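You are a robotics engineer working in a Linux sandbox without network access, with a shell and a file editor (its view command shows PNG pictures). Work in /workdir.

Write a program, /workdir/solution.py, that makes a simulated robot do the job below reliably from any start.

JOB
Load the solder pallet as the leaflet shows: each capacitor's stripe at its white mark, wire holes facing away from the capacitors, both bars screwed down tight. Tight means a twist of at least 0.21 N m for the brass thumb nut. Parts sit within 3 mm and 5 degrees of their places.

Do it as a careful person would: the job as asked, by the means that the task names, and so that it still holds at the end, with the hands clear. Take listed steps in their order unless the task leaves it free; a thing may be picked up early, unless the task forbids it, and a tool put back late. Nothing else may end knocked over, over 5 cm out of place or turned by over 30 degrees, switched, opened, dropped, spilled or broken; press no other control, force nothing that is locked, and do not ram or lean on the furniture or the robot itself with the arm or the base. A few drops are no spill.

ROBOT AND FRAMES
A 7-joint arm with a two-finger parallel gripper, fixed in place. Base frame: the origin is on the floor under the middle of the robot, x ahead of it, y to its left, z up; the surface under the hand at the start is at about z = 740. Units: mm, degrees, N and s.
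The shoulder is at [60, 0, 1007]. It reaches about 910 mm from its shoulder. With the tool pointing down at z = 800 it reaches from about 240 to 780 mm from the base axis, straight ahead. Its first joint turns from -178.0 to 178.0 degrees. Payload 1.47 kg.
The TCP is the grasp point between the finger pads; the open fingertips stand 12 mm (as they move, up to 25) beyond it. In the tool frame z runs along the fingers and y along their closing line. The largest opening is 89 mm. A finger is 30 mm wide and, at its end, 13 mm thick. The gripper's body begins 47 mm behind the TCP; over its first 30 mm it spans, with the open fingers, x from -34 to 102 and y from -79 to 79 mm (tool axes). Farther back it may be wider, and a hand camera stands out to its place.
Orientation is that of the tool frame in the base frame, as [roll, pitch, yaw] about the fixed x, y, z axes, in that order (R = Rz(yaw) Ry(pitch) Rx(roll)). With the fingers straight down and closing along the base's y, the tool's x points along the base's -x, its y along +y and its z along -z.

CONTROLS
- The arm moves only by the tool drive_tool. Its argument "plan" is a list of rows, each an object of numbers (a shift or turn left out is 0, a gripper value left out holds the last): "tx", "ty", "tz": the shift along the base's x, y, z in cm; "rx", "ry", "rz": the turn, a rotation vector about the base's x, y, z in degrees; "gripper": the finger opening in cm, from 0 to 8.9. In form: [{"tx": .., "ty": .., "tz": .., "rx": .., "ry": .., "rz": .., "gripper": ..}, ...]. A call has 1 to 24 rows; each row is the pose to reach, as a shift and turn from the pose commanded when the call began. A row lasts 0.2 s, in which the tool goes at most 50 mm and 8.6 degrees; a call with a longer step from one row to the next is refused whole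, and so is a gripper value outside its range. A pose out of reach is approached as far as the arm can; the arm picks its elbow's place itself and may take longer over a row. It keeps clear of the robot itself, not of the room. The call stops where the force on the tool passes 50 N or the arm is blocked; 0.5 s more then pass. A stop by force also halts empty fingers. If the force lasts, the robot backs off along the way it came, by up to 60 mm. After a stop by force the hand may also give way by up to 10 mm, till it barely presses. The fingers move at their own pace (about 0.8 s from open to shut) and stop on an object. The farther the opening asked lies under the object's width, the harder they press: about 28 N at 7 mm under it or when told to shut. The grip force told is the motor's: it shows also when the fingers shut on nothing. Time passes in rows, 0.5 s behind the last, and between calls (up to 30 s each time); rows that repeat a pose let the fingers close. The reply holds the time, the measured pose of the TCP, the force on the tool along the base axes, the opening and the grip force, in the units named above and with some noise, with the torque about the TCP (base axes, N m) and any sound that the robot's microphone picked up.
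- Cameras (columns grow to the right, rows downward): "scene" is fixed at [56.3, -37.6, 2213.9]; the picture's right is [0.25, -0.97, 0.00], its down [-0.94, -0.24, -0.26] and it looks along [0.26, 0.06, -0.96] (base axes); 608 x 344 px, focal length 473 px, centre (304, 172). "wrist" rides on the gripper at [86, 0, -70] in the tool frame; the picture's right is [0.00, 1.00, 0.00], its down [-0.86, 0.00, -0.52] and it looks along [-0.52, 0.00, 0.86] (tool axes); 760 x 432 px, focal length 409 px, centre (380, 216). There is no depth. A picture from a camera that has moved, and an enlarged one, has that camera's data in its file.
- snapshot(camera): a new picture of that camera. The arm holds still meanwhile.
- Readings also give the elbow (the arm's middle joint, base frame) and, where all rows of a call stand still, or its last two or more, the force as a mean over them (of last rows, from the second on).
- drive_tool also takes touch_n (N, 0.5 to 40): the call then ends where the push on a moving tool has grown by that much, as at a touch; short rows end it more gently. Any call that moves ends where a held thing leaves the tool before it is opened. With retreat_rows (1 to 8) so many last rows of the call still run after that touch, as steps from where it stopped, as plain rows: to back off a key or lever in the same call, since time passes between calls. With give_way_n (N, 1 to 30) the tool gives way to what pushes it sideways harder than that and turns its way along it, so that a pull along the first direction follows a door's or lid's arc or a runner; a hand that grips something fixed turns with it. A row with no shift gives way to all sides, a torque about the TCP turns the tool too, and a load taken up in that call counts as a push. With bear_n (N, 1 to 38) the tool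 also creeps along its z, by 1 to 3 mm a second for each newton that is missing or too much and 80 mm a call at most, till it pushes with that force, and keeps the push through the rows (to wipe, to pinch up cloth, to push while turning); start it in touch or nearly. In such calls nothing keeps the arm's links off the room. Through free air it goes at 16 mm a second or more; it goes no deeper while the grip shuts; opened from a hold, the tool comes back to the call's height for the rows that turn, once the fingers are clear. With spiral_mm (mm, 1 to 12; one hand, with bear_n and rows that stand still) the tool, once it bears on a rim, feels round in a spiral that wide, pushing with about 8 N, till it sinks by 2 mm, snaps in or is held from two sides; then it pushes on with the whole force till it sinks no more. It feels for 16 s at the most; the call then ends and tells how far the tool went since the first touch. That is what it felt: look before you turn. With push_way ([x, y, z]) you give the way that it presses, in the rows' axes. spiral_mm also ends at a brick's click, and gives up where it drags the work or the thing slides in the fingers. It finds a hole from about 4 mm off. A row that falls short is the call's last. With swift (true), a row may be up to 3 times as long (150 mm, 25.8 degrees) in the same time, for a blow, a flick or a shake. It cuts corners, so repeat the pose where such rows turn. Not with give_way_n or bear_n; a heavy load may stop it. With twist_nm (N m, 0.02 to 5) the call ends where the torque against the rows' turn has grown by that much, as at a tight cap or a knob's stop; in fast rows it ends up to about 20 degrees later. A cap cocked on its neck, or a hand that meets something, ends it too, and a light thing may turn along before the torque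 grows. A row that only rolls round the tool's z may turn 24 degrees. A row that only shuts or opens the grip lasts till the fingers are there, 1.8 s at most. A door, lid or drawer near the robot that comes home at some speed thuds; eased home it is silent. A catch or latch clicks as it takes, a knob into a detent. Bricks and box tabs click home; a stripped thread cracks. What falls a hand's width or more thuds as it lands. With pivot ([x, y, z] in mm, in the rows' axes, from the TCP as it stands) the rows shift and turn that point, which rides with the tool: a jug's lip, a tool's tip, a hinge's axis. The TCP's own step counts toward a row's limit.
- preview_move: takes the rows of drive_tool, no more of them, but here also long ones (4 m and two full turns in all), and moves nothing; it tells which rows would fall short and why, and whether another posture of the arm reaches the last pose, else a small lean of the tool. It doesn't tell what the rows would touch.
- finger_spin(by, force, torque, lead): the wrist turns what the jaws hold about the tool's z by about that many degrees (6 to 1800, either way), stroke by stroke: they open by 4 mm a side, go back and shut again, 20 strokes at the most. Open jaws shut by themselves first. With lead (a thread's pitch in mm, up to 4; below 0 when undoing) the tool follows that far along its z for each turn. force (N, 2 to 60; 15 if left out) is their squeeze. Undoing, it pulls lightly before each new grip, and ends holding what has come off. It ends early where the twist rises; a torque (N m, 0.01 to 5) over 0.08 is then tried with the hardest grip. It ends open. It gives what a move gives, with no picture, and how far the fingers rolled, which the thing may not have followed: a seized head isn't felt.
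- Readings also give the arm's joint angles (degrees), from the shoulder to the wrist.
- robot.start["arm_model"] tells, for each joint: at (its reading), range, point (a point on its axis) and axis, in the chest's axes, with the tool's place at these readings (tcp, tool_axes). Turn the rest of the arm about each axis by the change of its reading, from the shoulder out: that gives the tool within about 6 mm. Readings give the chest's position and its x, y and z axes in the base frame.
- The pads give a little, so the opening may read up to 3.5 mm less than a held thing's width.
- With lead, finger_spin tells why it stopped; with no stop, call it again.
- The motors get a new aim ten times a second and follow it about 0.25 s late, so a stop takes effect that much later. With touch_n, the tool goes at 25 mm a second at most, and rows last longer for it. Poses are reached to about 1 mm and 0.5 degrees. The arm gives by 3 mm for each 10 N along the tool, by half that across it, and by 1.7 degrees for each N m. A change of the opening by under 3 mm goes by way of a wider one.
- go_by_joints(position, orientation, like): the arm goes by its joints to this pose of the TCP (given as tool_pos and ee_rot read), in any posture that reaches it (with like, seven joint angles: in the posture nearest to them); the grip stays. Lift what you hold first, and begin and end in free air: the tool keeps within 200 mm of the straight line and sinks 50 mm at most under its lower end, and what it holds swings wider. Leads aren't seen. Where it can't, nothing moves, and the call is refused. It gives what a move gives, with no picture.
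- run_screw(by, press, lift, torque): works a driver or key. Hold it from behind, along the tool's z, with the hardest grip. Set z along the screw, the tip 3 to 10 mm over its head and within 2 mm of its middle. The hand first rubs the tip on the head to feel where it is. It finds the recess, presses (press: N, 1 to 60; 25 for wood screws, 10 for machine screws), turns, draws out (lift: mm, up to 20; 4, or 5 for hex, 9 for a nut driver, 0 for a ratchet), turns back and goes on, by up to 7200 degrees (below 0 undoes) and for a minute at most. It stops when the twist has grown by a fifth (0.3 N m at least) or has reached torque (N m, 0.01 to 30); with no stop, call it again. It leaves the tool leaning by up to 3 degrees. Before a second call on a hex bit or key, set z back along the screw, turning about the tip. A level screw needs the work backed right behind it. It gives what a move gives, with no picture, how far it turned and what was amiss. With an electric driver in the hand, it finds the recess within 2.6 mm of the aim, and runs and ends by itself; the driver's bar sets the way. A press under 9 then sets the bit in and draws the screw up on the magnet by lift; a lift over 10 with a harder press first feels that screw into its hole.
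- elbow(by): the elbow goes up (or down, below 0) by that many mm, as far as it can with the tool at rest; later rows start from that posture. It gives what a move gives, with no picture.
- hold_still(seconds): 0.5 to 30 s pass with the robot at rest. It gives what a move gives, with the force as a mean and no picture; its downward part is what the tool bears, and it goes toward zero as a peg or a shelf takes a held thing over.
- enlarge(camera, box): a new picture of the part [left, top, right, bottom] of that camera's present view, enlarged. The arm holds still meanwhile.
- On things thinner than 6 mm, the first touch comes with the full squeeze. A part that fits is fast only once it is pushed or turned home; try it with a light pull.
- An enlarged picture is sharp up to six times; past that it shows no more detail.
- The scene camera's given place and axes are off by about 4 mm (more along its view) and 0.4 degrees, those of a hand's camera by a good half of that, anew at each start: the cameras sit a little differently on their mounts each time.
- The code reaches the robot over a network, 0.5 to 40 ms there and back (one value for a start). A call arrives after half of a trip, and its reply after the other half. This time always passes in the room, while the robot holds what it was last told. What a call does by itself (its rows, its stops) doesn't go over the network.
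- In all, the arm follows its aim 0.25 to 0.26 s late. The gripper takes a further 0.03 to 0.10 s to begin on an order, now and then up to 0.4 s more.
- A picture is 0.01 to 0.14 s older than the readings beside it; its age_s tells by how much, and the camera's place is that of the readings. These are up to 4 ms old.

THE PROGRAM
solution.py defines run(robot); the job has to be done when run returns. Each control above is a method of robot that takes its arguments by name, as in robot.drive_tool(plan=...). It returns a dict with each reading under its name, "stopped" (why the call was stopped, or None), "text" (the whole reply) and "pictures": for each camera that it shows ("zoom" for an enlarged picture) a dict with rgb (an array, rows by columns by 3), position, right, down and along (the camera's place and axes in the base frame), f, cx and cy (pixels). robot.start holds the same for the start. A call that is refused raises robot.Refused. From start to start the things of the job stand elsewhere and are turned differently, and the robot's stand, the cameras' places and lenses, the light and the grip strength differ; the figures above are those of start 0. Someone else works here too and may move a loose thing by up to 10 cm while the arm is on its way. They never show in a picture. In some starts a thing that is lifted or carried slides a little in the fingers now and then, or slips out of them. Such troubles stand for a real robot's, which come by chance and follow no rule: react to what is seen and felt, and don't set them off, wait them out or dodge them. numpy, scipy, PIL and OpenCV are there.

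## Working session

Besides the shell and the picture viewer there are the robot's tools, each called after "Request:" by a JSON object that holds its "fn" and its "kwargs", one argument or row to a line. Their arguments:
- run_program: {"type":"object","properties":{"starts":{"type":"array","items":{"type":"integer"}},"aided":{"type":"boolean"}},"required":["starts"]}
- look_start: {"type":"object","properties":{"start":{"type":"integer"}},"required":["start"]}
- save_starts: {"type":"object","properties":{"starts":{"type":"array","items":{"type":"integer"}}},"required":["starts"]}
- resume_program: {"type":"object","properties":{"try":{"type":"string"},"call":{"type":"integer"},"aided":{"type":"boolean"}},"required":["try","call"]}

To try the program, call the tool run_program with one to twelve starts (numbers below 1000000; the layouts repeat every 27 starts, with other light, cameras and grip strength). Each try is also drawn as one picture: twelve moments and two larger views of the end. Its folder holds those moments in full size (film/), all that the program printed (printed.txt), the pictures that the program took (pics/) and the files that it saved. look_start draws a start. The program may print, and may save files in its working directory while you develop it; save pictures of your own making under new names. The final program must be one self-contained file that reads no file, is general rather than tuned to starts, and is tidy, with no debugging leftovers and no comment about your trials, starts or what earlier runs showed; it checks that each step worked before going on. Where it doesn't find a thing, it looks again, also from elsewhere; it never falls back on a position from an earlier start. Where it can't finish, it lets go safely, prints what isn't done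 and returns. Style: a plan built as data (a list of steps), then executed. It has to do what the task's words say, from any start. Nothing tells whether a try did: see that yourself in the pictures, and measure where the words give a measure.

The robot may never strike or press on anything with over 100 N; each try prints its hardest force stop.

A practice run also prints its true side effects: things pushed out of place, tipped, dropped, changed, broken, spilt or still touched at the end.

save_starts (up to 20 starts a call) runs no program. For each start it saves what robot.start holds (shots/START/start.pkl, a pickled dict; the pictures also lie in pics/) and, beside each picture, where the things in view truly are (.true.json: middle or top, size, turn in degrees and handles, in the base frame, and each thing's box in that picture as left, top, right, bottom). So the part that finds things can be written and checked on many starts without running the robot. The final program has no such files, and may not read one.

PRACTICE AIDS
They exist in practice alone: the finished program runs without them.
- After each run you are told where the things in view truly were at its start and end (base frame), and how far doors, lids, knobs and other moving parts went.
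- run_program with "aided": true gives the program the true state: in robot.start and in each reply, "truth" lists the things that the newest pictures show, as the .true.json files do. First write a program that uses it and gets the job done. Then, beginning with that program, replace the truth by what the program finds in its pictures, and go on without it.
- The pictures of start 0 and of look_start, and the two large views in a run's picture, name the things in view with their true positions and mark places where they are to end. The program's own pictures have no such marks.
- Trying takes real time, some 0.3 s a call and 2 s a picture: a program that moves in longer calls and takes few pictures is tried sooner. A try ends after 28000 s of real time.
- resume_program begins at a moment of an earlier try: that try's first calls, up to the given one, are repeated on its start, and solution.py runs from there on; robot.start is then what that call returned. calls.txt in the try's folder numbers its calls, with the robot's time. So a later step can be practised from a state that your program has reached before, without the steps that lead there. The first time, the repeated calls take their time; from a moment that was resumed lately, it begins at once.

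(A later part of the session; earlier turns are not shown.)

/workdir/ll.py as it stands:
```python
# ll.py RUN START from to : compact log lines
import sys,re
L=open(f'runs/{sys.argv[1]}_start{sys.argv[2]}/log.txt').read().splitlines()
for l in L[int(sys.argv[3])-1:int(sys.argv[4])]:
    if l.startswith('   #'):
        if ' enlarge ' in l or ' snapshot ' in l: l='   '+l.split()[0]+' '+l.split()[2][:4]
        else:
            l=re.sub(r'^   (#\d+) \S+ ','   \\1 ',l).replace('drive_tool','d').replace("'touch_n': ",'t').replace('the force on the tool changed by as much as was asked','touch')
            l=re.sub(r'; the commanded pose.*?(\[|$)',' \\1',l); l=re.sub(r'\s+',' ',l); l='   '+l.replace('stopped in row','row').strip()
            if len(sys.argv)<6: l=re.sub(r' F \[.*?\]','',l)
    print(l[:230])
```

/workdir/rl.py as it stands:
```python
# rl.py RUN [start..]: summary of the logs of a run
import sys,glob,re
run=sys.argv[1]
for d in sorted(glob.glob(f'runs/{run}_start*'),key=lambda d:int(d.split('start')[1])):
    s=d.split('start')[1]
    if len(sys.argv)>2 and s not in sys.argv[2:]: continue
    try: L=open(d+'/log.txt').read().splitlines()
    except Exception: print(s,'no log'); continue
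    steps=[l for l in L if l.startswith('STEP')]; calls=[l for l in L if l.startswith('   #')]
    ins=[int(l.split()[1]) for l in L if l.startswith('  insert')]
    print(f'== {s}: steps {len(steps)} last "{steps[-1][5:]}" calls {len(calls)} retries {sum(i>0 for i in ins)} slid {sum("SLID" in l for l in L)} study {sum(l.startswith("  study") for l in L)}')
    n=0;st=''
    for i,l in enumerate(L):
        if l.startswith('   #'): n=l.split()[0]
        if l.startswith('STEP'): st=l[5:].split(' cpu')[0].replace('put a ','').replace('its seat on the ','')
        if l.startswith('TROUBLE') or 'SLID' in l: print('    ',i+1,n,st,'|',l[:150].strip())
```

View /workdir/view/a.png

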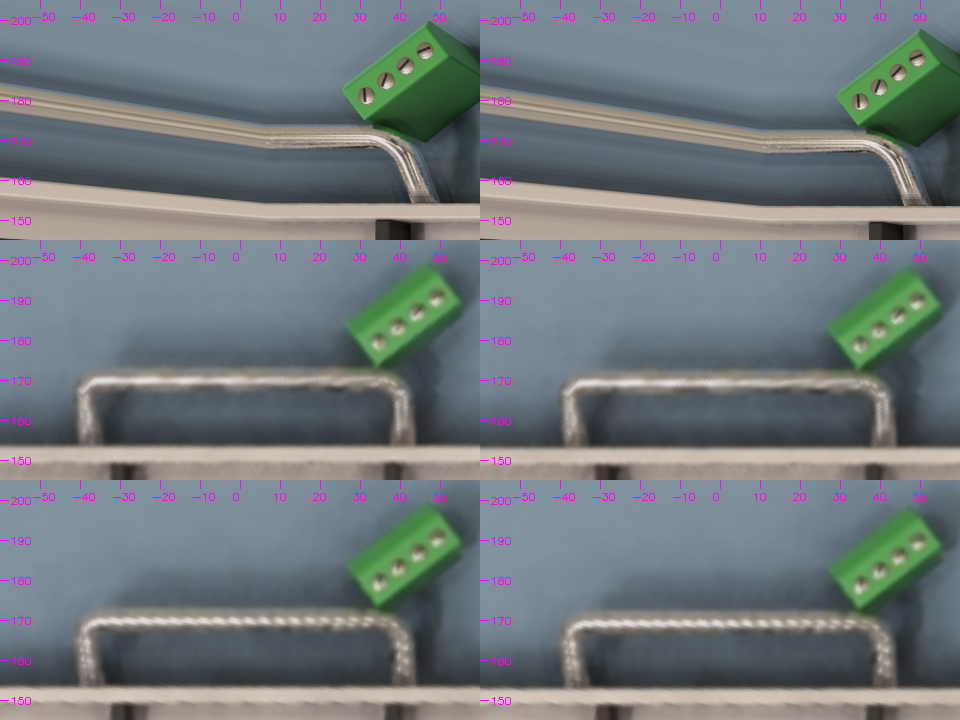

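```bash
cd /workdir; export OMP_NUM_THREADS=1 OPENBLAS_NUM_THREADS=1; grep -n "blob terminal" runs/019_start56/log.txt | head; python rl.py 019 | cut -c1-150 | grep -v "no way to take the term"
```

```text
45:  blob terminal block [781. 338.] 0.67 (783.1 342.0 740.0 | -59.8 lean 0.0)
46:  blob terminal block [746. 223.] 0.81 (750.1 224.6 740.0 | 129.2 lean 0.0)
47:  blob terminal block [444. 143.] 0.84 (439.4 142.0 740.0 | -179.7 lean 0.0)
48:  blob terminal block [674. 260.] 0.73 (677.1 260.1 752.0 | 174.4 lean 0.0)
== 55: steps 26 last "take the hand away cpu 160.40" calls 646 retries 1 slid 0 study 0
     73 #33 board on the far left pocket | TROUBLE the fingers did not shut on the board
     166 #96 board on the near left pocket | TROUBLE something is in the fingers' way at the board
== 56: steps 18 last "put a terminal block on the near right board cpu 150.29" calls 585 retries 1 slid 0 study 2
     68 #35 board on the far left pocket | TROUBLE the board is not where it was seen
== 57: steps 26 last "take the hand away cpu 174.68" calls 651 retries 3 slid 3 study 2
     180 #105 board on the near left pocket | SLID
     662 #436 terminal block on the far right board | SLID
     891 #573 bar on the right posts | SLID
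== 58: steps 21 last "put a bar on the right posts cpu 147.28" calls 727 retries 4 slid 4 study 0
     177 #108 board on the near right pocket | TROUBLE something is in the fingers' way at the board
     200 #125 board on the near right pocket | TROUBLE something is in the fingers' way at the board
     221 #140 board on the near right pocket | TROUBLE something is in the fingers' way at the board
     243 #156 board on the near right pocket | TROUBLE something is in the fingers' way at the board
     428 #288 black relay on the near left board | SLID
     622 #420 capacitor on the near left board | SLID
     830 #563 terminal block on the near right board | SLID
     912 #596 bar on the left posts | TROUBLE there is no way to take the bar
     935 #611 bar on the left posts | SLID
     953 #621 bar on the right posts | TROUBLE there is no way to take the bar
     964 #628 bar on the right posts | TROUBLE there is no way to take the bar
     975 #635 bar on the right posts | TROUBLE there is no way to take the bar
     986 #642 bar on the right posts | TROUBLE there is no way to take the bar
     997 #649 bar on the right posts | TROUBLE there is no way to take the bar
     1008 #656 bar on the right posts | TROUBLE there is no way to take the bar
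     1019 #663 bar on the right posts | TROUBLE there is no way to take the bar
     1030 #670 bar on the right posts | TROUBLE there is no way to take the bar
     1041 #677 bar on the right posts | TROUBLE there is no way to take the bar
     1052 #684 bar on the right posts | TROUBLE there is no way to take the bar
     1063 #691 bar on the right posts | TROUBLE there is no way to take the bar
     1074 #698 bar on the right posts | TROUBLE there is no way to take the bar
     1085 #705 bar on the right posts | TROUBLE there is no way to take the bar
     1096 #712 bar on the right posts | TROUBLE there is no way to take the bar
     1107 #719 bar on the right posts | TROUBLE there is no way to take the bar
     1118 #726 bar on the right posts | TROUBLE there is no way to take the bar
== 60: steps 26 last "take the hand away cpu 170.16" calls 725 retries 5 slid 1 study 1
     304 #203 blue relay on the far right board | SLID
     602 #401 terminal block on the far left board | TROUBLE the arm was stopped in row 17: the held thing left the tool; the commanded pose is now th
     701 #469 terminal block on the near left board | TROUBLE the arm was stopped in row 18: the held thing left the tool; the commanded pose is now t
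== 61: steps 26 last "take the hand away cpu 150.83" calls 669 retries 1 slid 5 study 1
     248 #156 blue relay on the far left board | TROUBLE the arm was stopped in row 14: the held thing left the tool; the commanded pose is now the me
     281 #176 blue relay on the far left board | SLID
     308 #192 blue relay on the far right board | TROUBLE the arm was stopped in row 12: the held thing left the tool; the commanded pose is now the m
     377 #239 black relay on the near left board | TROUBLE the arm was stopped in row 9: the held thing left the tool; the commanded pose is now the m
     444 #284 black relay on the near right board | SLID
     476 #303 capacitor on the far left board | SLID
     695 #445 terminal block on the near left board | SLID
     902 #571 bar on the right posts | SLID
== 69: steps 26 last "take the hand away cpu 205.29" calls 712 retries 2 slid 2 study 4
     274 #172 black relay on the near left board | SLID
     342 #222 black relay on the near right board | SLID
     498 #324 capacitor on the near right board | TROUBLE the capacitor is not where it was seen
== 71: steps 26 last "take the hand away cpu 137.60" calls 626 retries 2 slid 2 study 0
     237 #146 blue relay on the far right board | SLID
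     461 #287 capacitor on the near right board | SLID
     668 #428 terminal block on the near right board | TROUBLE the arm was stopped in row 16: the held thing left the tool; the commanded pose is now 
     825 #512 bar on the right posts | TROUBLE the arm was stopped in row 8: the held thing left the tool; the commanded pose is now the measured one
     967 #611 screw down the nut on the right stud | TROUBLE the thumb nut is not to be seen on its stud
== 73: steps 26 last "take the hand away cpu 186.69" calls 811 retries 4 slid 2 study 1
     110 #62 board on the far right pocket | TROUBLE the arm was stopped in row 9: the held thing left the tool; the commanded pose is now the measure
     133 #76 board on the far right pocket | TROUBLE the arm was stopped in row 15: the held thing left the tool; the commanded pose is now the measur
     428 #284 black relay on the near right board | TROUBLE the arm was stopped in row 9: the held thing left the tool; the commanded pose is now the 
     465 #310 black relay on the near right board | TROUBLE the spot for the black relay is not free
     477 #319 black relay on the near right board | SLID
     505 #339 black relay on the near right board | TROUBLE the arm was stopped in row 19: the held thing left the tool; the commanded pose is now the
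     806 #532 terminal block on the far right board | SLID
     861 #570 terminal block on the near left board | TROUBLE the arm was stopped in row 14: the held thing left the tool; the commanded pose is now t
     887 #587 terminal block on the near left board | TROUBLE the arm was stopped in row 13: the held thing left the tool; the commanded pose is now t
== 74: steps 26 last "take the hand away cpu 136.22" calls 643 retries 5 slid 0 study 1
== 76: steps 26 last "take the hand away cpu 359.93" calls 976 retries 3 slid 5 study 8
     151 #87 board on the near left pocket | SLID
     187 #112 board on the near right pocket | TROUBLE the arm was stopped in row 8: the held thing left the tool; the commanded pose is now the measu
     212 #130 board on the near right pocket | TROUBLE the fingers did not shut on the board
     239 #149 board on the near right pocket | TROUBLE the arm was stopped in row 7: the held thing left the tool; the commanded pose is now the measu
     300 #190 blue relay on the far left board | SLID
     389 #250 black relay on the near left board | SLID
     476 #314 black relay on the near right board | TROUBLE the arm was stopped in row 17: the held thing left the tool; the commanded pose is now the
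     635 #417 capacitor on the near right board | TROUBLE the capacitor is not where it was seen
     655 #429 capacitor on the near right board | TROUBLE the capacitor is not where it was seen
     693 #452 capacitor on the near right board | TROUBLE there is no way to take the capacitor
     923 #620 terminal block on the near left board | SLID
     952 #639 terminal block on the near right board | TROUBLE the fingers did not shut on the terminal block
     975 #655 terminal block on the near right board | TROUBLE the fingers did not shut on the terminal block
     999 #672 terminal block on the near right board | TROUBLE the fingers did not shut on the terminal block
     1019 #685 terminal block on the near right board | TROUBLE the fingers did not shut on the terminal block
     1040 #699 terminal block on the near right board | TROUBLE the fingers did not shut on the terminal block
     1065 #716 terminal block on the near right board | TROUBLE the arm was stopped in row 9: the held thing left the tool; the commanded pose is now 
     1160 #788 terminal block on the near right board | SLID
== 78: steps 26 last "take the hand away cpu 167.94" calls 770 retries 7 slid 0 study 0
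     150 #91 board on the near left pocket | TROUBLE something is in the fingers' way at the board
     162 #99 board on the near left pocket | TROUBLE the board is not where it was seen
     222 #142 board on the near right pocket | TROUBLE something is in the fingers' way at the board
     245 #159 board on the near right pocket | TROUBLE something is in the fingers' way at the board
     790 #536 terminal block on the near left board | TROUBLE something is in the fingers' way at the terminal block
```

```bash
cd /workdir; export OMP_NUM_THREADS=1 OPENBLAS_NUM_THREADS=1; python ll.py 019 58 162 266 F
```

```text
  examine board 0.91 (471.3 38.9 751.0 | -89.7 lean 0.0) free 0.02 (471.3 38.7 750.5 | -89.8 lean 0.2)
  sits the near left pocket [ 0.02  0.44 -0.  ] [0.   0.   0.28]
STEP put a board on the near right pocket cpu 55.08
  move 11.99 18 (705.4 -480.0 770.8 | 3.7 lean 40.0) -> (433.0 -425.0 770.8 | -90.0 lean 40.0)
   #101 preview_move 4 (474.3 36.8 846.2 | 90.4 lean 0.3) gap 33.90 F None q [0] every row is in reach
   #102 preview_move 6 (474.3 36.8 846.2 | 90.4 lean 0.3) gap 33.90 F None q [0] every row is in reach
   #103 d 20 (662.9 -484.6 826.3 | 3.5 lean 39.6) gap 60.00 F [0.2, -0.4, -0.9] q [-42 56 -3 66 51 40 -82]
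   #104 enla
  examine board 0.85 (720.0 -482.5 740.0 | 93.7 lean 0.0) free 0.02 (720.0 -482.5 739.6 | 93.7 lean 0.3)
  sits the near right pocket [ 248.78 -383.16  -11.  ] [   0.     -0.   -176.29]
  move 11.49 18 (704.8 -480.4 770.8 | 3.7 lean 40.0) -> (433.0 -425.0 770.8 | -90.0 lean 40.0)
   #105 preview_move 2 (662.9 -484.6 826.3 | 3.5 lean 39.6) gap 60.00 F None q [0] every row is in reach
   #106 preview_move 4 (662.9 -484.6 826.3 | 3.5 lean 39.6) gap 60.00 F None q [0] every row is in reach
   #107 d 8 (705.4 -480.2 799.5 | 3.5 lean 40.1) gap 26.00 F [-0.2, 0.3, -0.1] q [-40 67 -3 52 49 41 -77]
   #108 d 7 {t6} (706.1 -480.0 776.8 | 3.5 lean 40.2) gap 25.50 F [-0.6, 0.6, 1.0] q [-41 70 -2 50 49 40 -78] row 7: touch
TROUBLE something is in the fingers' way at the board
   #109 d 3 (705.0 -478.2 824.4 | 3.5 lean 40.1) gap 26.10 F [0.0, -0.1, 0.4] q [-40 64 -3 54 48 42 -75]
   #110 d 21 (599.7 -354.4 967.5 | -96.1 lean 31.4) gap 88.80 F [0.2, 0.2, 0.1] q [ 23 47 -67 88 17 55 58]
   #111 snap
   #112 elbow 0 {'by': 300} (600.8 -354.3 967.5 | -96.1 lean 31.4) gap 88.80 F [0.0, 0.0, -0.3] q [ 1 30 -33 88 -16 55 78]
   #113 d 23 (555.7 -403.5 963.9 | 23.9 lean 30.8) gap 88.80 F [0.1, 0.3, 0.8] q [-51 26 4 89 32 59 -87]
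   #114 snap
  follow True 0.88 [-0.14 -0.78] 0.07
  move 12.85 18 (704.8 -480.4 770.8 | -176.3 lean 40.0) -> (433.0 -425.0 770.8 | 90.0 lean 40.0)
   #115 preview_move 7 (555.7 -403.5 963.9 | 23.9 lean 30.8) gap 88.80 F None q [0] every row is in reach
   #116 preview_move 4 (555.7 -403.5 963.9 | 23.9 lean 30.8) gap 88.80 F None q [0] every row is in reach
   #117 d 24 (646.5 -467.1 850.6 | -132.7 lean 38.0) gap 60.00 F [0.5, 0.3, 0.5] q [-37 50 -12 73 57 45 59]
   #118 d 10 (668.4 -483.3 825.2 | -176.2 lean 39.7) gap 60.00 F [-0.3, -0.7, -0.5] q [-36 58 -14 64 62 44 95]
   #119 enla
  examine board 0.80 (721.2 -483.6 740.0 | 93.8 lean 0.0) free 0.02 (720.8 -483.6 740.2 | 93.7 lean 0.1)
  sits the near right pocket [ 249.99 -384.34  -11.  ] [   0.     -0.   -176.21]
  move 12.15 18 (706.1 -481.6 770.8 | -176.2 lean 40.0) -> (433.0 -425.0 770.8 | 90.0 lean 40.0)
   #120 preview_move 2 (668.4 -483.3 825.2 | -176.2 lean 39.7) gap 60.00 F None q [0] every row is in reach
   #121 preview_move 8 (668.4 -483.3 825.2 | -176.2 lean 39.7) gap 60.00 F None q [0] every row is in reach
   #122 d 8 (704.7 -478.5 799.5 | -176.4 lean 40.1) gap 26.00 F [1.2, 0.0, -1.3] q [-36 67 -14 52 60 45 100]
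   #123 d 3 (705.6 -483.0 798.1 | -176.4 lean 40.1) gap 26.00 F [0.2, -0.2, -0.2] q [-36 69 -14 49 60 46 101]
   #124 d 3 (706.4 -481.7 799.1 | -176.4 lean 40.0) gap 26.00 F [1.2, -0.1, -0.6] q [-36 69 -14 49 59 46 101]
   #125 d 8 {t6} (707.8 -483.7 776.4 | -176.1 lean 40.4) gap 25.40 F [-0.9, -0.1, 5.3] q [-37 72 -13 47 60 44 100]
TROUBLE something is in the fingers' way at the board
   #126 d 3 (705.3 -483.2 820.7 | -176.5 lean 40.0) gap 26.00 F [0.4, -0.2, 0.1] q [-36 66 -14 50 58 47 102]
   #127 d 18 (597.9 -353.9 964.5 | -96.1 lean 31.1) gap 88.80 F [0.0, -1.4, 0.3] q [ 10 34 -46 89 -6 54 72]
   #128 snap
   #129 elbow 0 {'by': 300} (598.0 -353.7 965.0 | -96.2 lean 31.1) gap 88.80 F [0.4, -0.2, 0.2] q [ -8 28 -20 88 -24 57 82]
   #130 d 23 (558.3 -404.5 967.5 | 24.1 lean 31.1) gap 88.80 F [-0.1, -0.1, 0.3] q [-59 27 14 88 27 58 -84]
   #131 snap
  follow True 0.89 [ 0.1  -0.78] 0.05
  move 14.70 18 (701.7 -481.9 769.3 | 3.8 lean 50.0) -> (433.0 -420.6 769.3 | -90.0 lean 50.0)
   #132 preview_move 3 (558.3 -404.5 967.5 | 24.1 lean 31.1) gap 88.80 F None q [0] every row is in reach
   #133 preview_move 5 (558.3 -404.5 967.5 | 24.1 lean 31.1) gap 88.80 F None q [0] every row is in reach
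   #134 d 10 (655.2 -487.5 824.5 | 3.6 lean 49.9) gap 60.10 F [-0.7, 0.2, -0.8] q [-60 56 23 74 46 29 -93]
   #135 enla
  examine board 0.88 (719.4 -483.7 740.0 | 93.4 lean 0.0) free 0.02 (719.5 -483.7 739.6 | 93.5 lean 0.3)
  sits the near right pocket [ 248.19 -384.4   -11.  ] [   0.     -0.   -176.53]
  move 14.41 18 (699.9 -481.9 769.3 | 3.4 lean 50.0) -> (433.0 -420.6 769.3 | -90.0 lean 50.0)
   #136 preview_move 2 (655.2 -487.5 824.5 | 3.6 lean 49.9) gap 60.10 F None q [0] every row is in reach
   #137 preview_move 4 (655.2 -487.5 824.5 | 3.6 lean 49.9) gap 60.10 F None q [0] every row is in reach
   #138 d 9 (702.0 -479.7 795.3 | 3.4 lean 50.0) gap 26.00 F [-0.2, 0.2, -0.8] q [-54 66 21 62 43 28 -88]
   #139 d 3 (700.2 -482.2 797.6 | 3.5 lean 50.0) gap 26.00 F [-0.2, 0.5, -0.2] q [-54 66 21 62 43 29 -88]
   #140 d 8 {t6} (699.0 -483.3 775.8 | 3.8 lean 50.3) gap 26.00 F [-0.2, 0.4, 2.2] q [-54 68 22 60 44 27 -90] row 8: touch
TROUBLE something is in the fingers' way at the board
   #141 d 3 (698.0 -482.6 823.3 | 3.3 lean 49.7) gap 26.00 F [-0.2, -0.4, -0.1] q [-54 62 21 63 42 30 -86]
   #142 d 21 (598.0 -351.3 966.0 | -96.5 lean 31.3) gap 88.90 F [0.4, 0.2, 0.1] q [ 18 39 -57 89 4 54 66]
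   #143 snap
   #144 elbow 0 {'by': 300} (598.1 -351.3 966.1 | -96.5 lean 31.4) gap 88.90 F [-0.8, -0.7, 0.6] q [ -1 29 -29 89 -19 56 80]
   #145 d 23 (556.2 -405.8 965.4 | 24.1 lean 31.4) gap 88.90 F [-0.3, -0.3, 0.3] q [-54 26 7 88 31 59 -87]
   #146 snap
  follow True 0.89 [ 0.02 -0.52] 0.03
  move 18.25 18 (701.6 -481.8 769.0 | 3.4 lean 60.0) -> (412.3 -437.0 769.0 | 0.0 lean 60.0)
   #147 preview_move 3 (556.2 -405.8 965.4 | 24.1 lean 31.4) gap 88.90 F None q [0] every row is in reach
   #148 preview_move 3 (556.2 -405.8 965.4 | 24.1 lean 31.4) gap 88.90 F None q [0] every row is in reach
   #149 d 11 (651.8 -485.6 820.9 | 3.2 lean 59.8) gap 59.90 F [-0.9, -0.5, 0.2] q [ -63 57 24 76 68 30 -114]
   #150 enla
  examine board 0.88 (720.0 -484.5 740.0 | 93.5 lean 0.0) free 0.01 (720.2 -484.5 739.6 | 93.6 lean 0.2)
  sits the near right pocket [ 248.83 -385.2   -11.  ] [  -0.     -0.   -176.47]
  move 18.07 18 (702.2 -482.6 769.0 | 3.5 lean 60.0) -> (412.3 -437.0 769.0 | 0.0 lean 60.0)
   #151 preview_move 2 (651.8 -485.6 820.9 | 3.2 lean 59.8) gap 59.90 F None q [0] every row is in reach
   #152 preview_move 3 (651.8 -485.6 820.9 | 3.2 lean 59.8) gap 59.90 F None q [0] every row is in reach
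   #153 d 9 (701.6 -481.5 794.9 | 3.8 lean 60.0) gap 25.90 F [0.1, -0.6, -1.7] q [ -56 67 23 63 64 29 -109]
   #154 d 3 (701.8 -483.1 796.6 | 3.8 lean 60.0) gap 25.90 F [0.3, 0.3, 0.4] q [ -56 67 22 62 64 30 -108]
   #155 d 3 (701.7 -483.0 795.4 | 3.8 lean 60.0) gap 25.90 F [0.7, -0.9, -0.1] q [ -56 67 22 62 64 30 -108]
   #156 d 7 {t6} (702.2 -482.4 772.2 | 3.8 lean 60.1) gap 25.50 F [0.7, -0.2, 1.5] q [ -56 70 23 60 64 29 -110]
TROUBLE something is in the fingers' way at the board
   #157 d 3 (704.1 -482.7 821.7 | 3.8 lean 59.9) gap 26.10 F [-0.2, -0.1, 0.3] q [ -56 64 22 64 63 30 -106]
   #158 d 22 (594.9 -355.2 964.9 | -96.4 lean 31.1) gap 88.70 F [1.0, 0.1, -0.4] q [ 20 42 -62 90 10 54 62]
   #159 snap
   #160 elbow 0 {'by': 300} (594.7 -355.6 964.4 | -96.4 lean 31.1) gap 88.70 F [0.3, -1.0, 0.2] q [ -1 29 -30 89 -18 55 79]
   #161 d 23 (557.7 -403.3 966.8 | 23.8 lean 31.3) gap 88.70 F [0.4, -0.8, -0.1] q [-53 26 6 89 32 59 -87]
   #162 snap
  follow True 0.88 [ 0.03 -0.57] 0.07
  move 22.32 26.20 (718.2 -455.4 768.1 | -86.5 lean 60.0) -> (455.2 -425.4 768.1 | -150.0 lean 60.0)
   #163 preview_move 5 (557.7 -403.3 966.8 | 23.8 lean 31.3) gap 88.70 F None q [0] every row is in reach
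   #164 preview_move 6 (557.7 -403.3 966.8 | 23.8 lean 31.3) gap 88.70 F None q [0] every row is in reach
   #165 d 23 (713.5 -404.4 821.1 | -86.5 lean 59.9) gap 59.50 F [-0.2, -0.2, 0.1] q [ 12 81 -64 68 5 34 82]
   #166 enla
  examine board 0.86 (719.1 -486.7 740.0 | 93.6 lean 0.0) free 0.04 (719.1 -487.2 739.1 | 93.6 lean 0.2)
  sits the near right pocket [ 247.88 -387.37  -11.  ] [  -0.     -0.   -176.36]
  move 21.70 26.20 (717.2 -457.6 768.1 | -86.4 lean 60.0) -> (455.2 -425.4 768.1 | -150.0 lean 60.0)
   #167 preview_move 2 (713.5 -404.4 821.1 | -86.5 lean 59.9) gap 59.50 F None q [0] every row is in reach
   #168 preview_move 4 (713.5 -404.4 821.1 | -86.5 lean 59.9) gap 59.50 F None q [0] every row is in reach
   #169 elbow 0 {'by': 300} (713.9 -404.8 821.6 | -86.6 lean 59.9) gap 59.50 F [-0.7, 0.2, 0.0] q [-12 62 -16 64 -61 48 111]
   #170 d 9 (719.1 -457.5 795.8 | -86.6 lean 60.0) gap 33.60 F [1.1, -0.1, -0.2] q [-18 73 -16 48 -58 47 104]
   #171 d 3 (716.9 -458.0 794.8 | -86.6 lean 60.0) gap 33.60 F [-0.2, -0.1, 0.8] q [-18 73 -16 50 -58 47 105]
   #172 d 7 {t6} (716.9 -457.8 768.7 | -86.6 lean 60.1) gap 33.60 F [-0.3, -0.3, 2.4] q [-18 77 -17 46 -58 46 106]
   #173 d 2 (717.2 -457.4 768.7 | -86.8 lean 60.2) gap 26.20 F [-0.4, 0.3, 4.0] q [-18 77 -17 46 -58 47 106]
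   #174 enla
```

```bash
cd /workdir; export OMP_NUM_THREADS=1 OPENBLAS_NUM_THREADS=1; python ll.py 019 76 934 1066 F | grep -v "preview_move\|snap\|follow"
```

```text
   #629 d 2 (447.0 -3.0 788.1 | 90.2 lean 0.2) gap 21.80 F [0.5, 0.4, 0.2] q [ 12 4 -12 146 2 29 -92]
   #630 d 6 (446.4 -3.3 848.4 | 90.2 lean 0.2) gap 21.80 F [-1.3, -0.1, 0.4] q [ 11 -5 -12 144 -2 41 -89]
   #631 enla
  examine terminal block 0.63 (445.8 -1.4 752.6 | -90.2 lean 0.0) free 0.00 (445.5 -0.3 754.5 | -90.2 lean 0.9)
  sits the near left board [ 0.06 -0.57  0.  ] [-0.   0.  -0.2]
STEP put a terminal block on the near right board cpu 244.30
  move 6.20 14 (694.7 316.9 792.3 | 60.9 lean 0.0) -> (446.5 -138.2 792.9 | -89.8 lean 0.0)
   #633 d 15 (691.7 320.4 851.0 | 60.7 lean 0.4) gap 60.20 F [0.2, 0.2, -0.1] q [ 28 61 -3 43 2 76 -35]
   #634 enla
  examine terminal block 0.70 (695.0 317.1 752.0 | 62.3 lean 0.0) free 0.02 (694.6 317.3 752.9 | 61.7 lean 1.9)
  sits the near right board [248.53 455.29  -0.6 ] [ -0.     0.   152.07]
  move 6.10 14 (695.0 317.1 792.3 | 62.3 lean 0.0) -> (446.5 -138.2 792.9 | -89.8 lean 0.0)
   #636 d 8 (695.1 317.3 800.6 | 62.2 lean 0.2) gap 22.00 F [0.2, 0.6, -0.5] q [ 28 64 -2 46 2 70 -37]
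   #637 d 3 {t6} (697.6 315.3 792.7 | 62.2 lean 0.2) gap 22.00 F [-0.1, 0.4, 0.6] q [ 27 65 -2 45 2 70 -37]
   #638 d 2 (697.2 315.1 794.6 | 62.2 lean 0.2) gap 10.10 F [-0.3, -0.8, 2.9] q [ 27 64 -2 46 2 69 -37]
   #639 d 2 (697.1 315.5 792.7 | 62.2 lean 0.2) gap 22.20 F [0.3, -0.4, 0.5] q [ 27 64 -2 47 2 69 -37]
TROUBLE the fingers did not shut on the terminal block
   #640 d 2 (698.0 313.7 821.7 | 62.2 lean 0.2) gap 22.20 F [0.5, -0.5, 1.2] q [ 27 63 -2 45 2 73 -37]
   #641 d 19 (617.5 315.7 964.1 | -33.0 lean 30.9) gap 88.70 F [-0.2, -1.2, -0.1] q [ 68 31 -39 90 -12 54 75]
   #643 elbow 0 {'by': 300} (617.9 316.0 964.5 | -33.0 lean 30.9) gap 88.70 F [-0.3, -1.3, -0.1] q [ 62 29 -31 89 -18 55 78]
   #644 d 23 (649.4 256.9 967.0 | 86.3 lean 31.4) gap 88.70 F [1.4, -0.2, 0.6] q [ 8 27 8 88 31 59 -86]
  move 6.30 14 (695.0 317.1 792.3 | 62.3 lean 0.0) -> (446.5 -138.2 792.9 | -89.8 lean 0.0)
   #647 d 11 (696.0 319.0 848.3 | 62.2 lean 0.1) gap 59.50 F [0.4, 0.1, 0.7] q [ 29 63 -6 40 6 77 -37]
   #648 enla
  examine terminal block 0.61 (695.6 317.2 752.0 | 62.2 lean 0.0) free 0.04 (695.5 317.4 753.0 | 62.0 lean 0.9)
  sits the near right board [249.09 455.39  -0.6 ] [ -0.     0.   151.95]
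  move 6.99 14 (693.3 312.8 792.3 | 62.2 lean 0.0) -> (446.5 -133.2 792.9 | -89.8 lean 0.0)
   #650 d 8 (692.4 313.5 804.4 | 62.3 lean 0.4) gap 21.60 F [-0.7, 0.6, -0.5] q [ 29 62 -6 49 5 70 -38]
   #651 d 3 (693.6 311.8 800.9 | 62.3 lean 0.3) gap 21.60 F [0.9, 0.3, 0.2] q [ 29 62 -6 49 5 69 -38]
   #652 d 3 (693.4 312.6 801.7 | 62.3 lean 0.4) gap 21.60 F [-0.1, -0.4, 0.3] q [ 29 62 -6 49 5 69 -38]
   #653 d 3 {t6} (694.8 312.1 792.4 | 62.3 lean 0.3) gap 21.60 F [-0.2, -0.3, 0.7] q [ 29 63 -6 49 5 69 -38]
   #654 d 2 (694.8 312.1 794.4 | 62.3 lean 0.3) gap 10.30 F [-0.9, -1.1, 3.5] q [ 29 63 -6 48 5 69 -38]
   #655 d 2 (694.1 312.0 792.3 | 62.3 lean 0.3) gap 21.60 F [-0.4, -0.1, -0.2] q [ 29 63 -6 49 5 69 -38]
TROUBLE the fingers did not shut on the terminal block
   #656 d 2 (694.5 313.0 820.8 | 62.3 lean 0.2) gap 21.60 F [-0.6, -0.3, -0.7] q [ 29 62 -6 47 5 72 -38]
   #657 d 19 (619.0 313.6 965.4 | -33.8 lean 31.3) gap 89.00 F [0.6, 0.2, -0.2] q [ 74 34 -46 90 -7 53 72]
   #659 elbow 0 {'by': 300} (619.0 314.1 965.6 | -33.5 lean 31.2) gap 89.00 F [0.7, -0.2, 0.5] q [ 46 26 -9 89 -30 58 86]
   #660 d 23 (646.5 258.2 965.0 | 86.4 lean 30.9) gap 89.00 F [0.1, 0.2, -0.1] q [ -6 28 27 89 20 56 -80]
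  move 7.20 14 (693.3 312.8 792.3 | 62.2 lean 0.0) -> (446.5 -133.2 792.9 | -89.8 lean 0.0)
   #663 d 11 (694.7 312.9 853.1 | 62.3 lean 0.2) gap 60.10 F [-0.1, 0.2, 0.2] q [ 23 60 7 44 -6 76 -34]
   #664 enla
  examine terminal block 0.60 (695.1 317.0 752.0 | 62.7 lean 0.0) free 0.01 (695.1 316.9 752.8 | 62.5 lean 1.1)
  sits the near right board [248.63 455.19  -0.6 ] [ -0.     0.   152.46]
  move 6.10 14 (695.1 317.0 792.3 | 62.7 lean 0.0) -> (446.5 -138.2 792.9 | -89.8 lean 0.0)
   #666 d 8 (694.8 316.7 802.6 | 62.9 lean 0.2) gap 21.90 F [0.9, 0.2, -0.3] q [ 24 63 7 47 -7 70 -34]
   #667 d 3 (694.4 317.4 800.6 | 62.9 lean 0.2) gap 21.90 F [0.8, 0.3, 0.3] q [ 24 63 7 47 -7 70 -34]
   #668 d 3 (695.2 318.0 800.9 | 62.9 lean 0.2) gap 21.90 F [-0.1, 0.8, -0.8] q [ 24 64 7 46 -7 70 -34]
   #669 d 3 (695.4 316.9 801.9 | 62.9 lean 0.2) gap 21.90 F [0.2, 0.1, 0.2] q [ 24 64 7 46 -7 70 -34]
   #670 d 3 {t6} (696.4 315.7 791.6 | 62.9 lean 0.3) gap 21.90 F [0.5, -0.8, 0.1] q [ 23 64 7 46 -7 70 -34]
   #671 d 2 (696.8 315.9 794.7 | 62.8 lean 0.5) gap 10.00 F [0.2, 0.0, 2.8] q [ 23 64 7 47 -7 69 -34]
   #672 d 2 (696.3 315.7 791.8 | 62.8 lean 0.1) gap 21.80 F [-0.5, -0.5, 0.2] q [ 23 64 7 46 -7 70 -34]
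TROUBLE the fingers did not shut on the terminal block
   #673 d 2 (696.0 318.2 821.1 | 62.8 lean 0.1) gap 21.80 F [-0.5, 0.1, 0.1] q [ 24 63 7 44 -7 74 -34]
   #674 d 19 (617.5 313.2 965.5 | -33.5 lean 31.3) gap 88.70 F [0.0, -0.3, 0.4] q [ 56 27 -23 90 -23 56 82]
   #676 d 23 (650.5 257.6 965.3 | 86.5 lean 30.9) gap 88.70 F [0.5, 0.2, 0.1] q [ 3 28 15 88 26 57 -84]
  move 6.30 14 (695.1 317.0 792.3 | 62.7 lean 0.0) -> (446.5 -138.2 792.9 | -89.8 lean 0.0)
   #679 d 9 (671.4 320.8 853.1 | 87.2 lean 15.1) gap 60.10 F [0.0, 0.4, -0.2] q [ 27 39 1 85 -2 41 -58]
   #680 enla
  examine terminal block 0.69 (695.6 317.2 752.0 | 62.5 lean 0.0) free 0.04 (695.2 317.6 753.6 | 62.4 lean 0.8)
  sits the near right board [249.09 455.35  -0.6 ] [ -0.     0.   152.24]
  move 7.14 14 (693.3 312.7 792.3 | 62.5 lean 0.0) -> (446.5 -133.2 792.9 | -89.8 lean 0.0)
   #682 d 11 (693.0 312.8 801.8 | 62.6 lean 0.1) gap 22.20 F [0.3, -0.7, -0.1] q [ 28 62 -3 50 2 69 -37]
   #683 d 3 {t6} (695.7 310.2 793.0 | 62.6 lean 0.1) gap 22.20 F [0.9, 0.4, -0.2] q [ 27 62 -2 49 2 68 -38]
   #684 d 2 (696.0 310.5 795.4 | 62.6 lean 0.2) gap 9.50 F [0.0, 0.3, 3.9] q [ 27 62 -2 49 2 68 -38]
   #685 d 2 (695.1 310.0 792.1 | 62.6 lean 0.0) gap 21.30 F [-0.2, -0.1, -0.3] q [ 27 63 -2 50 2 68 -38]
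TROUBLE the fingers did not shut on the terminal block
   #686 d 2 (694.5 311.5 823.1 | 62.6 lean 0.1) gap 21.30 F [-0.3, -0.1, -0.1] q [ 27 61 -2 48 2 71 -37]
   #687 d 19 (620.8 315.1 963.2 | -33.5 lean 31.1) gap 88.80 F [0.8, 0.5, -0.5] q [ 68 32 -38 90 -12 54 76]
   #689 elbow 0 {'by': 300} (620.7 315.2 963.4 | -33.5 lean 31.1) gap 88.80 F [-0.3, 0.0, -0.2] q [ 62 29 -30 89 -18 55 79]
   #690 d 23 (648.9 256.3 966.5 | 86.5 lean 30.9) gap 88.80 F [0.2, 0.4, -1.2] q [ 8 26 9 88 30 58 -85]
  move 7.20 14 (693.3 312.7 792.3 | 62.5 lean 0.0) -> (446.5 -133.2 792.9 | -89.8 lean 0.0)
   #693 d 11 (692.4 311.8 851.1 | 62.5 lean 0.3) gap 60.20 F [0.8, 0.3, 0.3] q [ 28 59 -5 46 5 75 -38]
   #694 enla
  examine terminal block 0.60 (695.3 318.0 752.0 | 62.8 lean 0.0) free 0.01 (695.2 317.9 752.7 | 62.7 lean 1.1)
  sits the near right board [248.82 456.21  -0.6 ] [ -0.     0.   152.57]
  move 7.01 14 (693.0 313.6 792.3 | 62.8 lean 0.0) -> (446.5 -133.2 792.9 | -89.8 lean 0.0)
   #696 d 8 (692.9 313.7 802.0 | 63.0 lean 0.3) gap 22.00 F [0.9, -0.3, 0.2] q [ 29 62 -5 50 5 69 -38]
   #697 d 3 {t6} (693.7 314.8 792.9 | 63.0 lean 0.3) gap 22.00 F [0.8, 0.1, 0.2] q [ 29 63 -5 49 4 68 -38]
   #698 d 2 (693.9 315.0 794.6 | 63.0 lean 0.5) gap 10.10 F [-0.5, -1.0, 3.3] q [ 29 62 -5 50 4 68 -38]
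   #699 d 2 (693.7 315.1 792.6 | 63.0 lean 0.3) gap 22.20 F [0.3, 0.1, -1.1] q [ 29 63 -5 48 4 69 -38]
TROUBLE the fingers did not shut on the terminal block
   #700 d 2 (695.1 315.2 823.1 | 63.0 lean 0.2) gap 22.20 F [-0.8, -0.2, -0.3] q [ 28 62 -5 45 4 73 -38]
   #701 d 19 (616.8 315.1 963.2 | -33.5 lean 31.4) gap 88.90 F [0.0, -0.2, 0.8] q [ 72 32 -44 91 -9 53 74]
   #703 elbow 0 {'by': 300} (617.0 315.2 963.4 | -33.6 lean 31.4) gap 88.90 F [0.2, -0.9, 0.5] q [ 66 30 -36 90 -15 54 78]
   #704 d 23 (647.8 259.7 966.5 | 86.8 lean 31.3) gap 88.90 F [-0.1, 0.4, -0.2] q [ 11 26 5 88 32 59 -87]
  move 7.21 14 (693.0 313.6 792.3 | 62.8 lean 0.0) -> (446.5 -133.2 792.9 | -89.8 lean 0.0)
   #707 d 11 (693.5 311.9 850.5 | 62.5 lean 0.4) gap 59.90 F [0.4, 0.6, 0.0] q [ 30 61 -9 43 8 77 -39]
   #708 enla
  examine terminal block 0.61 (694.3 318.5 752.0 | 63.2 lean 0.0) free 0.04 (694.4 318.3 752.6 | 63.4 lean 1.2)
  sits the near right board [247.77 456.68  -0.6 ] [ -0.     0.   152.95]
  move 6.09 14 (694.3 318.5 792.3 | 63.2 lean 0.0) -> (446.5 -138.2 792.9 | -89.8 lean 0.0)
   #710 d 8 (694.1 317.3 803.1 | 63.5 lean 0.1) gap 22.10 F [-0.6, 0.6, 0.1] q [ 30 63 -8 47 8 70 -40]
   #711 d 3 (694.8 318.8 801.5 | 63.5 lean 0.1) gap 22.10 F [0.2, -0.6, -0.2] q [ 30 64 -8 46 8 70 -40]
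   #712 d 3 {t6} (694.6 319.8 792.3 | 63.5 lean 0.1) gap 22.10 F [-0.3, -0.3, -0.3] q [ 30 64 -8 47 8 69 -40]
   #713 d 2 (695.4 319.6 793.9 | 63.5 lean 0.4) gap 11.00 F [-0.8, 0.6, 2.8] q [ 30 64 -8 47 8 69 -40]
   #714 enla
  in hand 0.28 [-0.87 -0.45  0.05] [-0.   -0.    0.23]
   #715 d 3 (694.0 320.1 798.6 | 63.5 lean 0.2) gap 10.50 F [-0.2, -0.1, -0.3] q [ 30 64 -8 47 8 70 -39]
   #716 d 24 (654.8 241.5 863.8 | 37.2 lean 0.2) gap 5.30 F [1.2, -1.0, 1.0] q [ 34 40 -16 78 12 63 -22] row 9: the held thing left the tool
TROUBLE the arm was stopped in row 9: the held thing left the tool; the commanded pose is now the measured one
  seek terminal block 4 [694.27 318.49 863.8 ]
```

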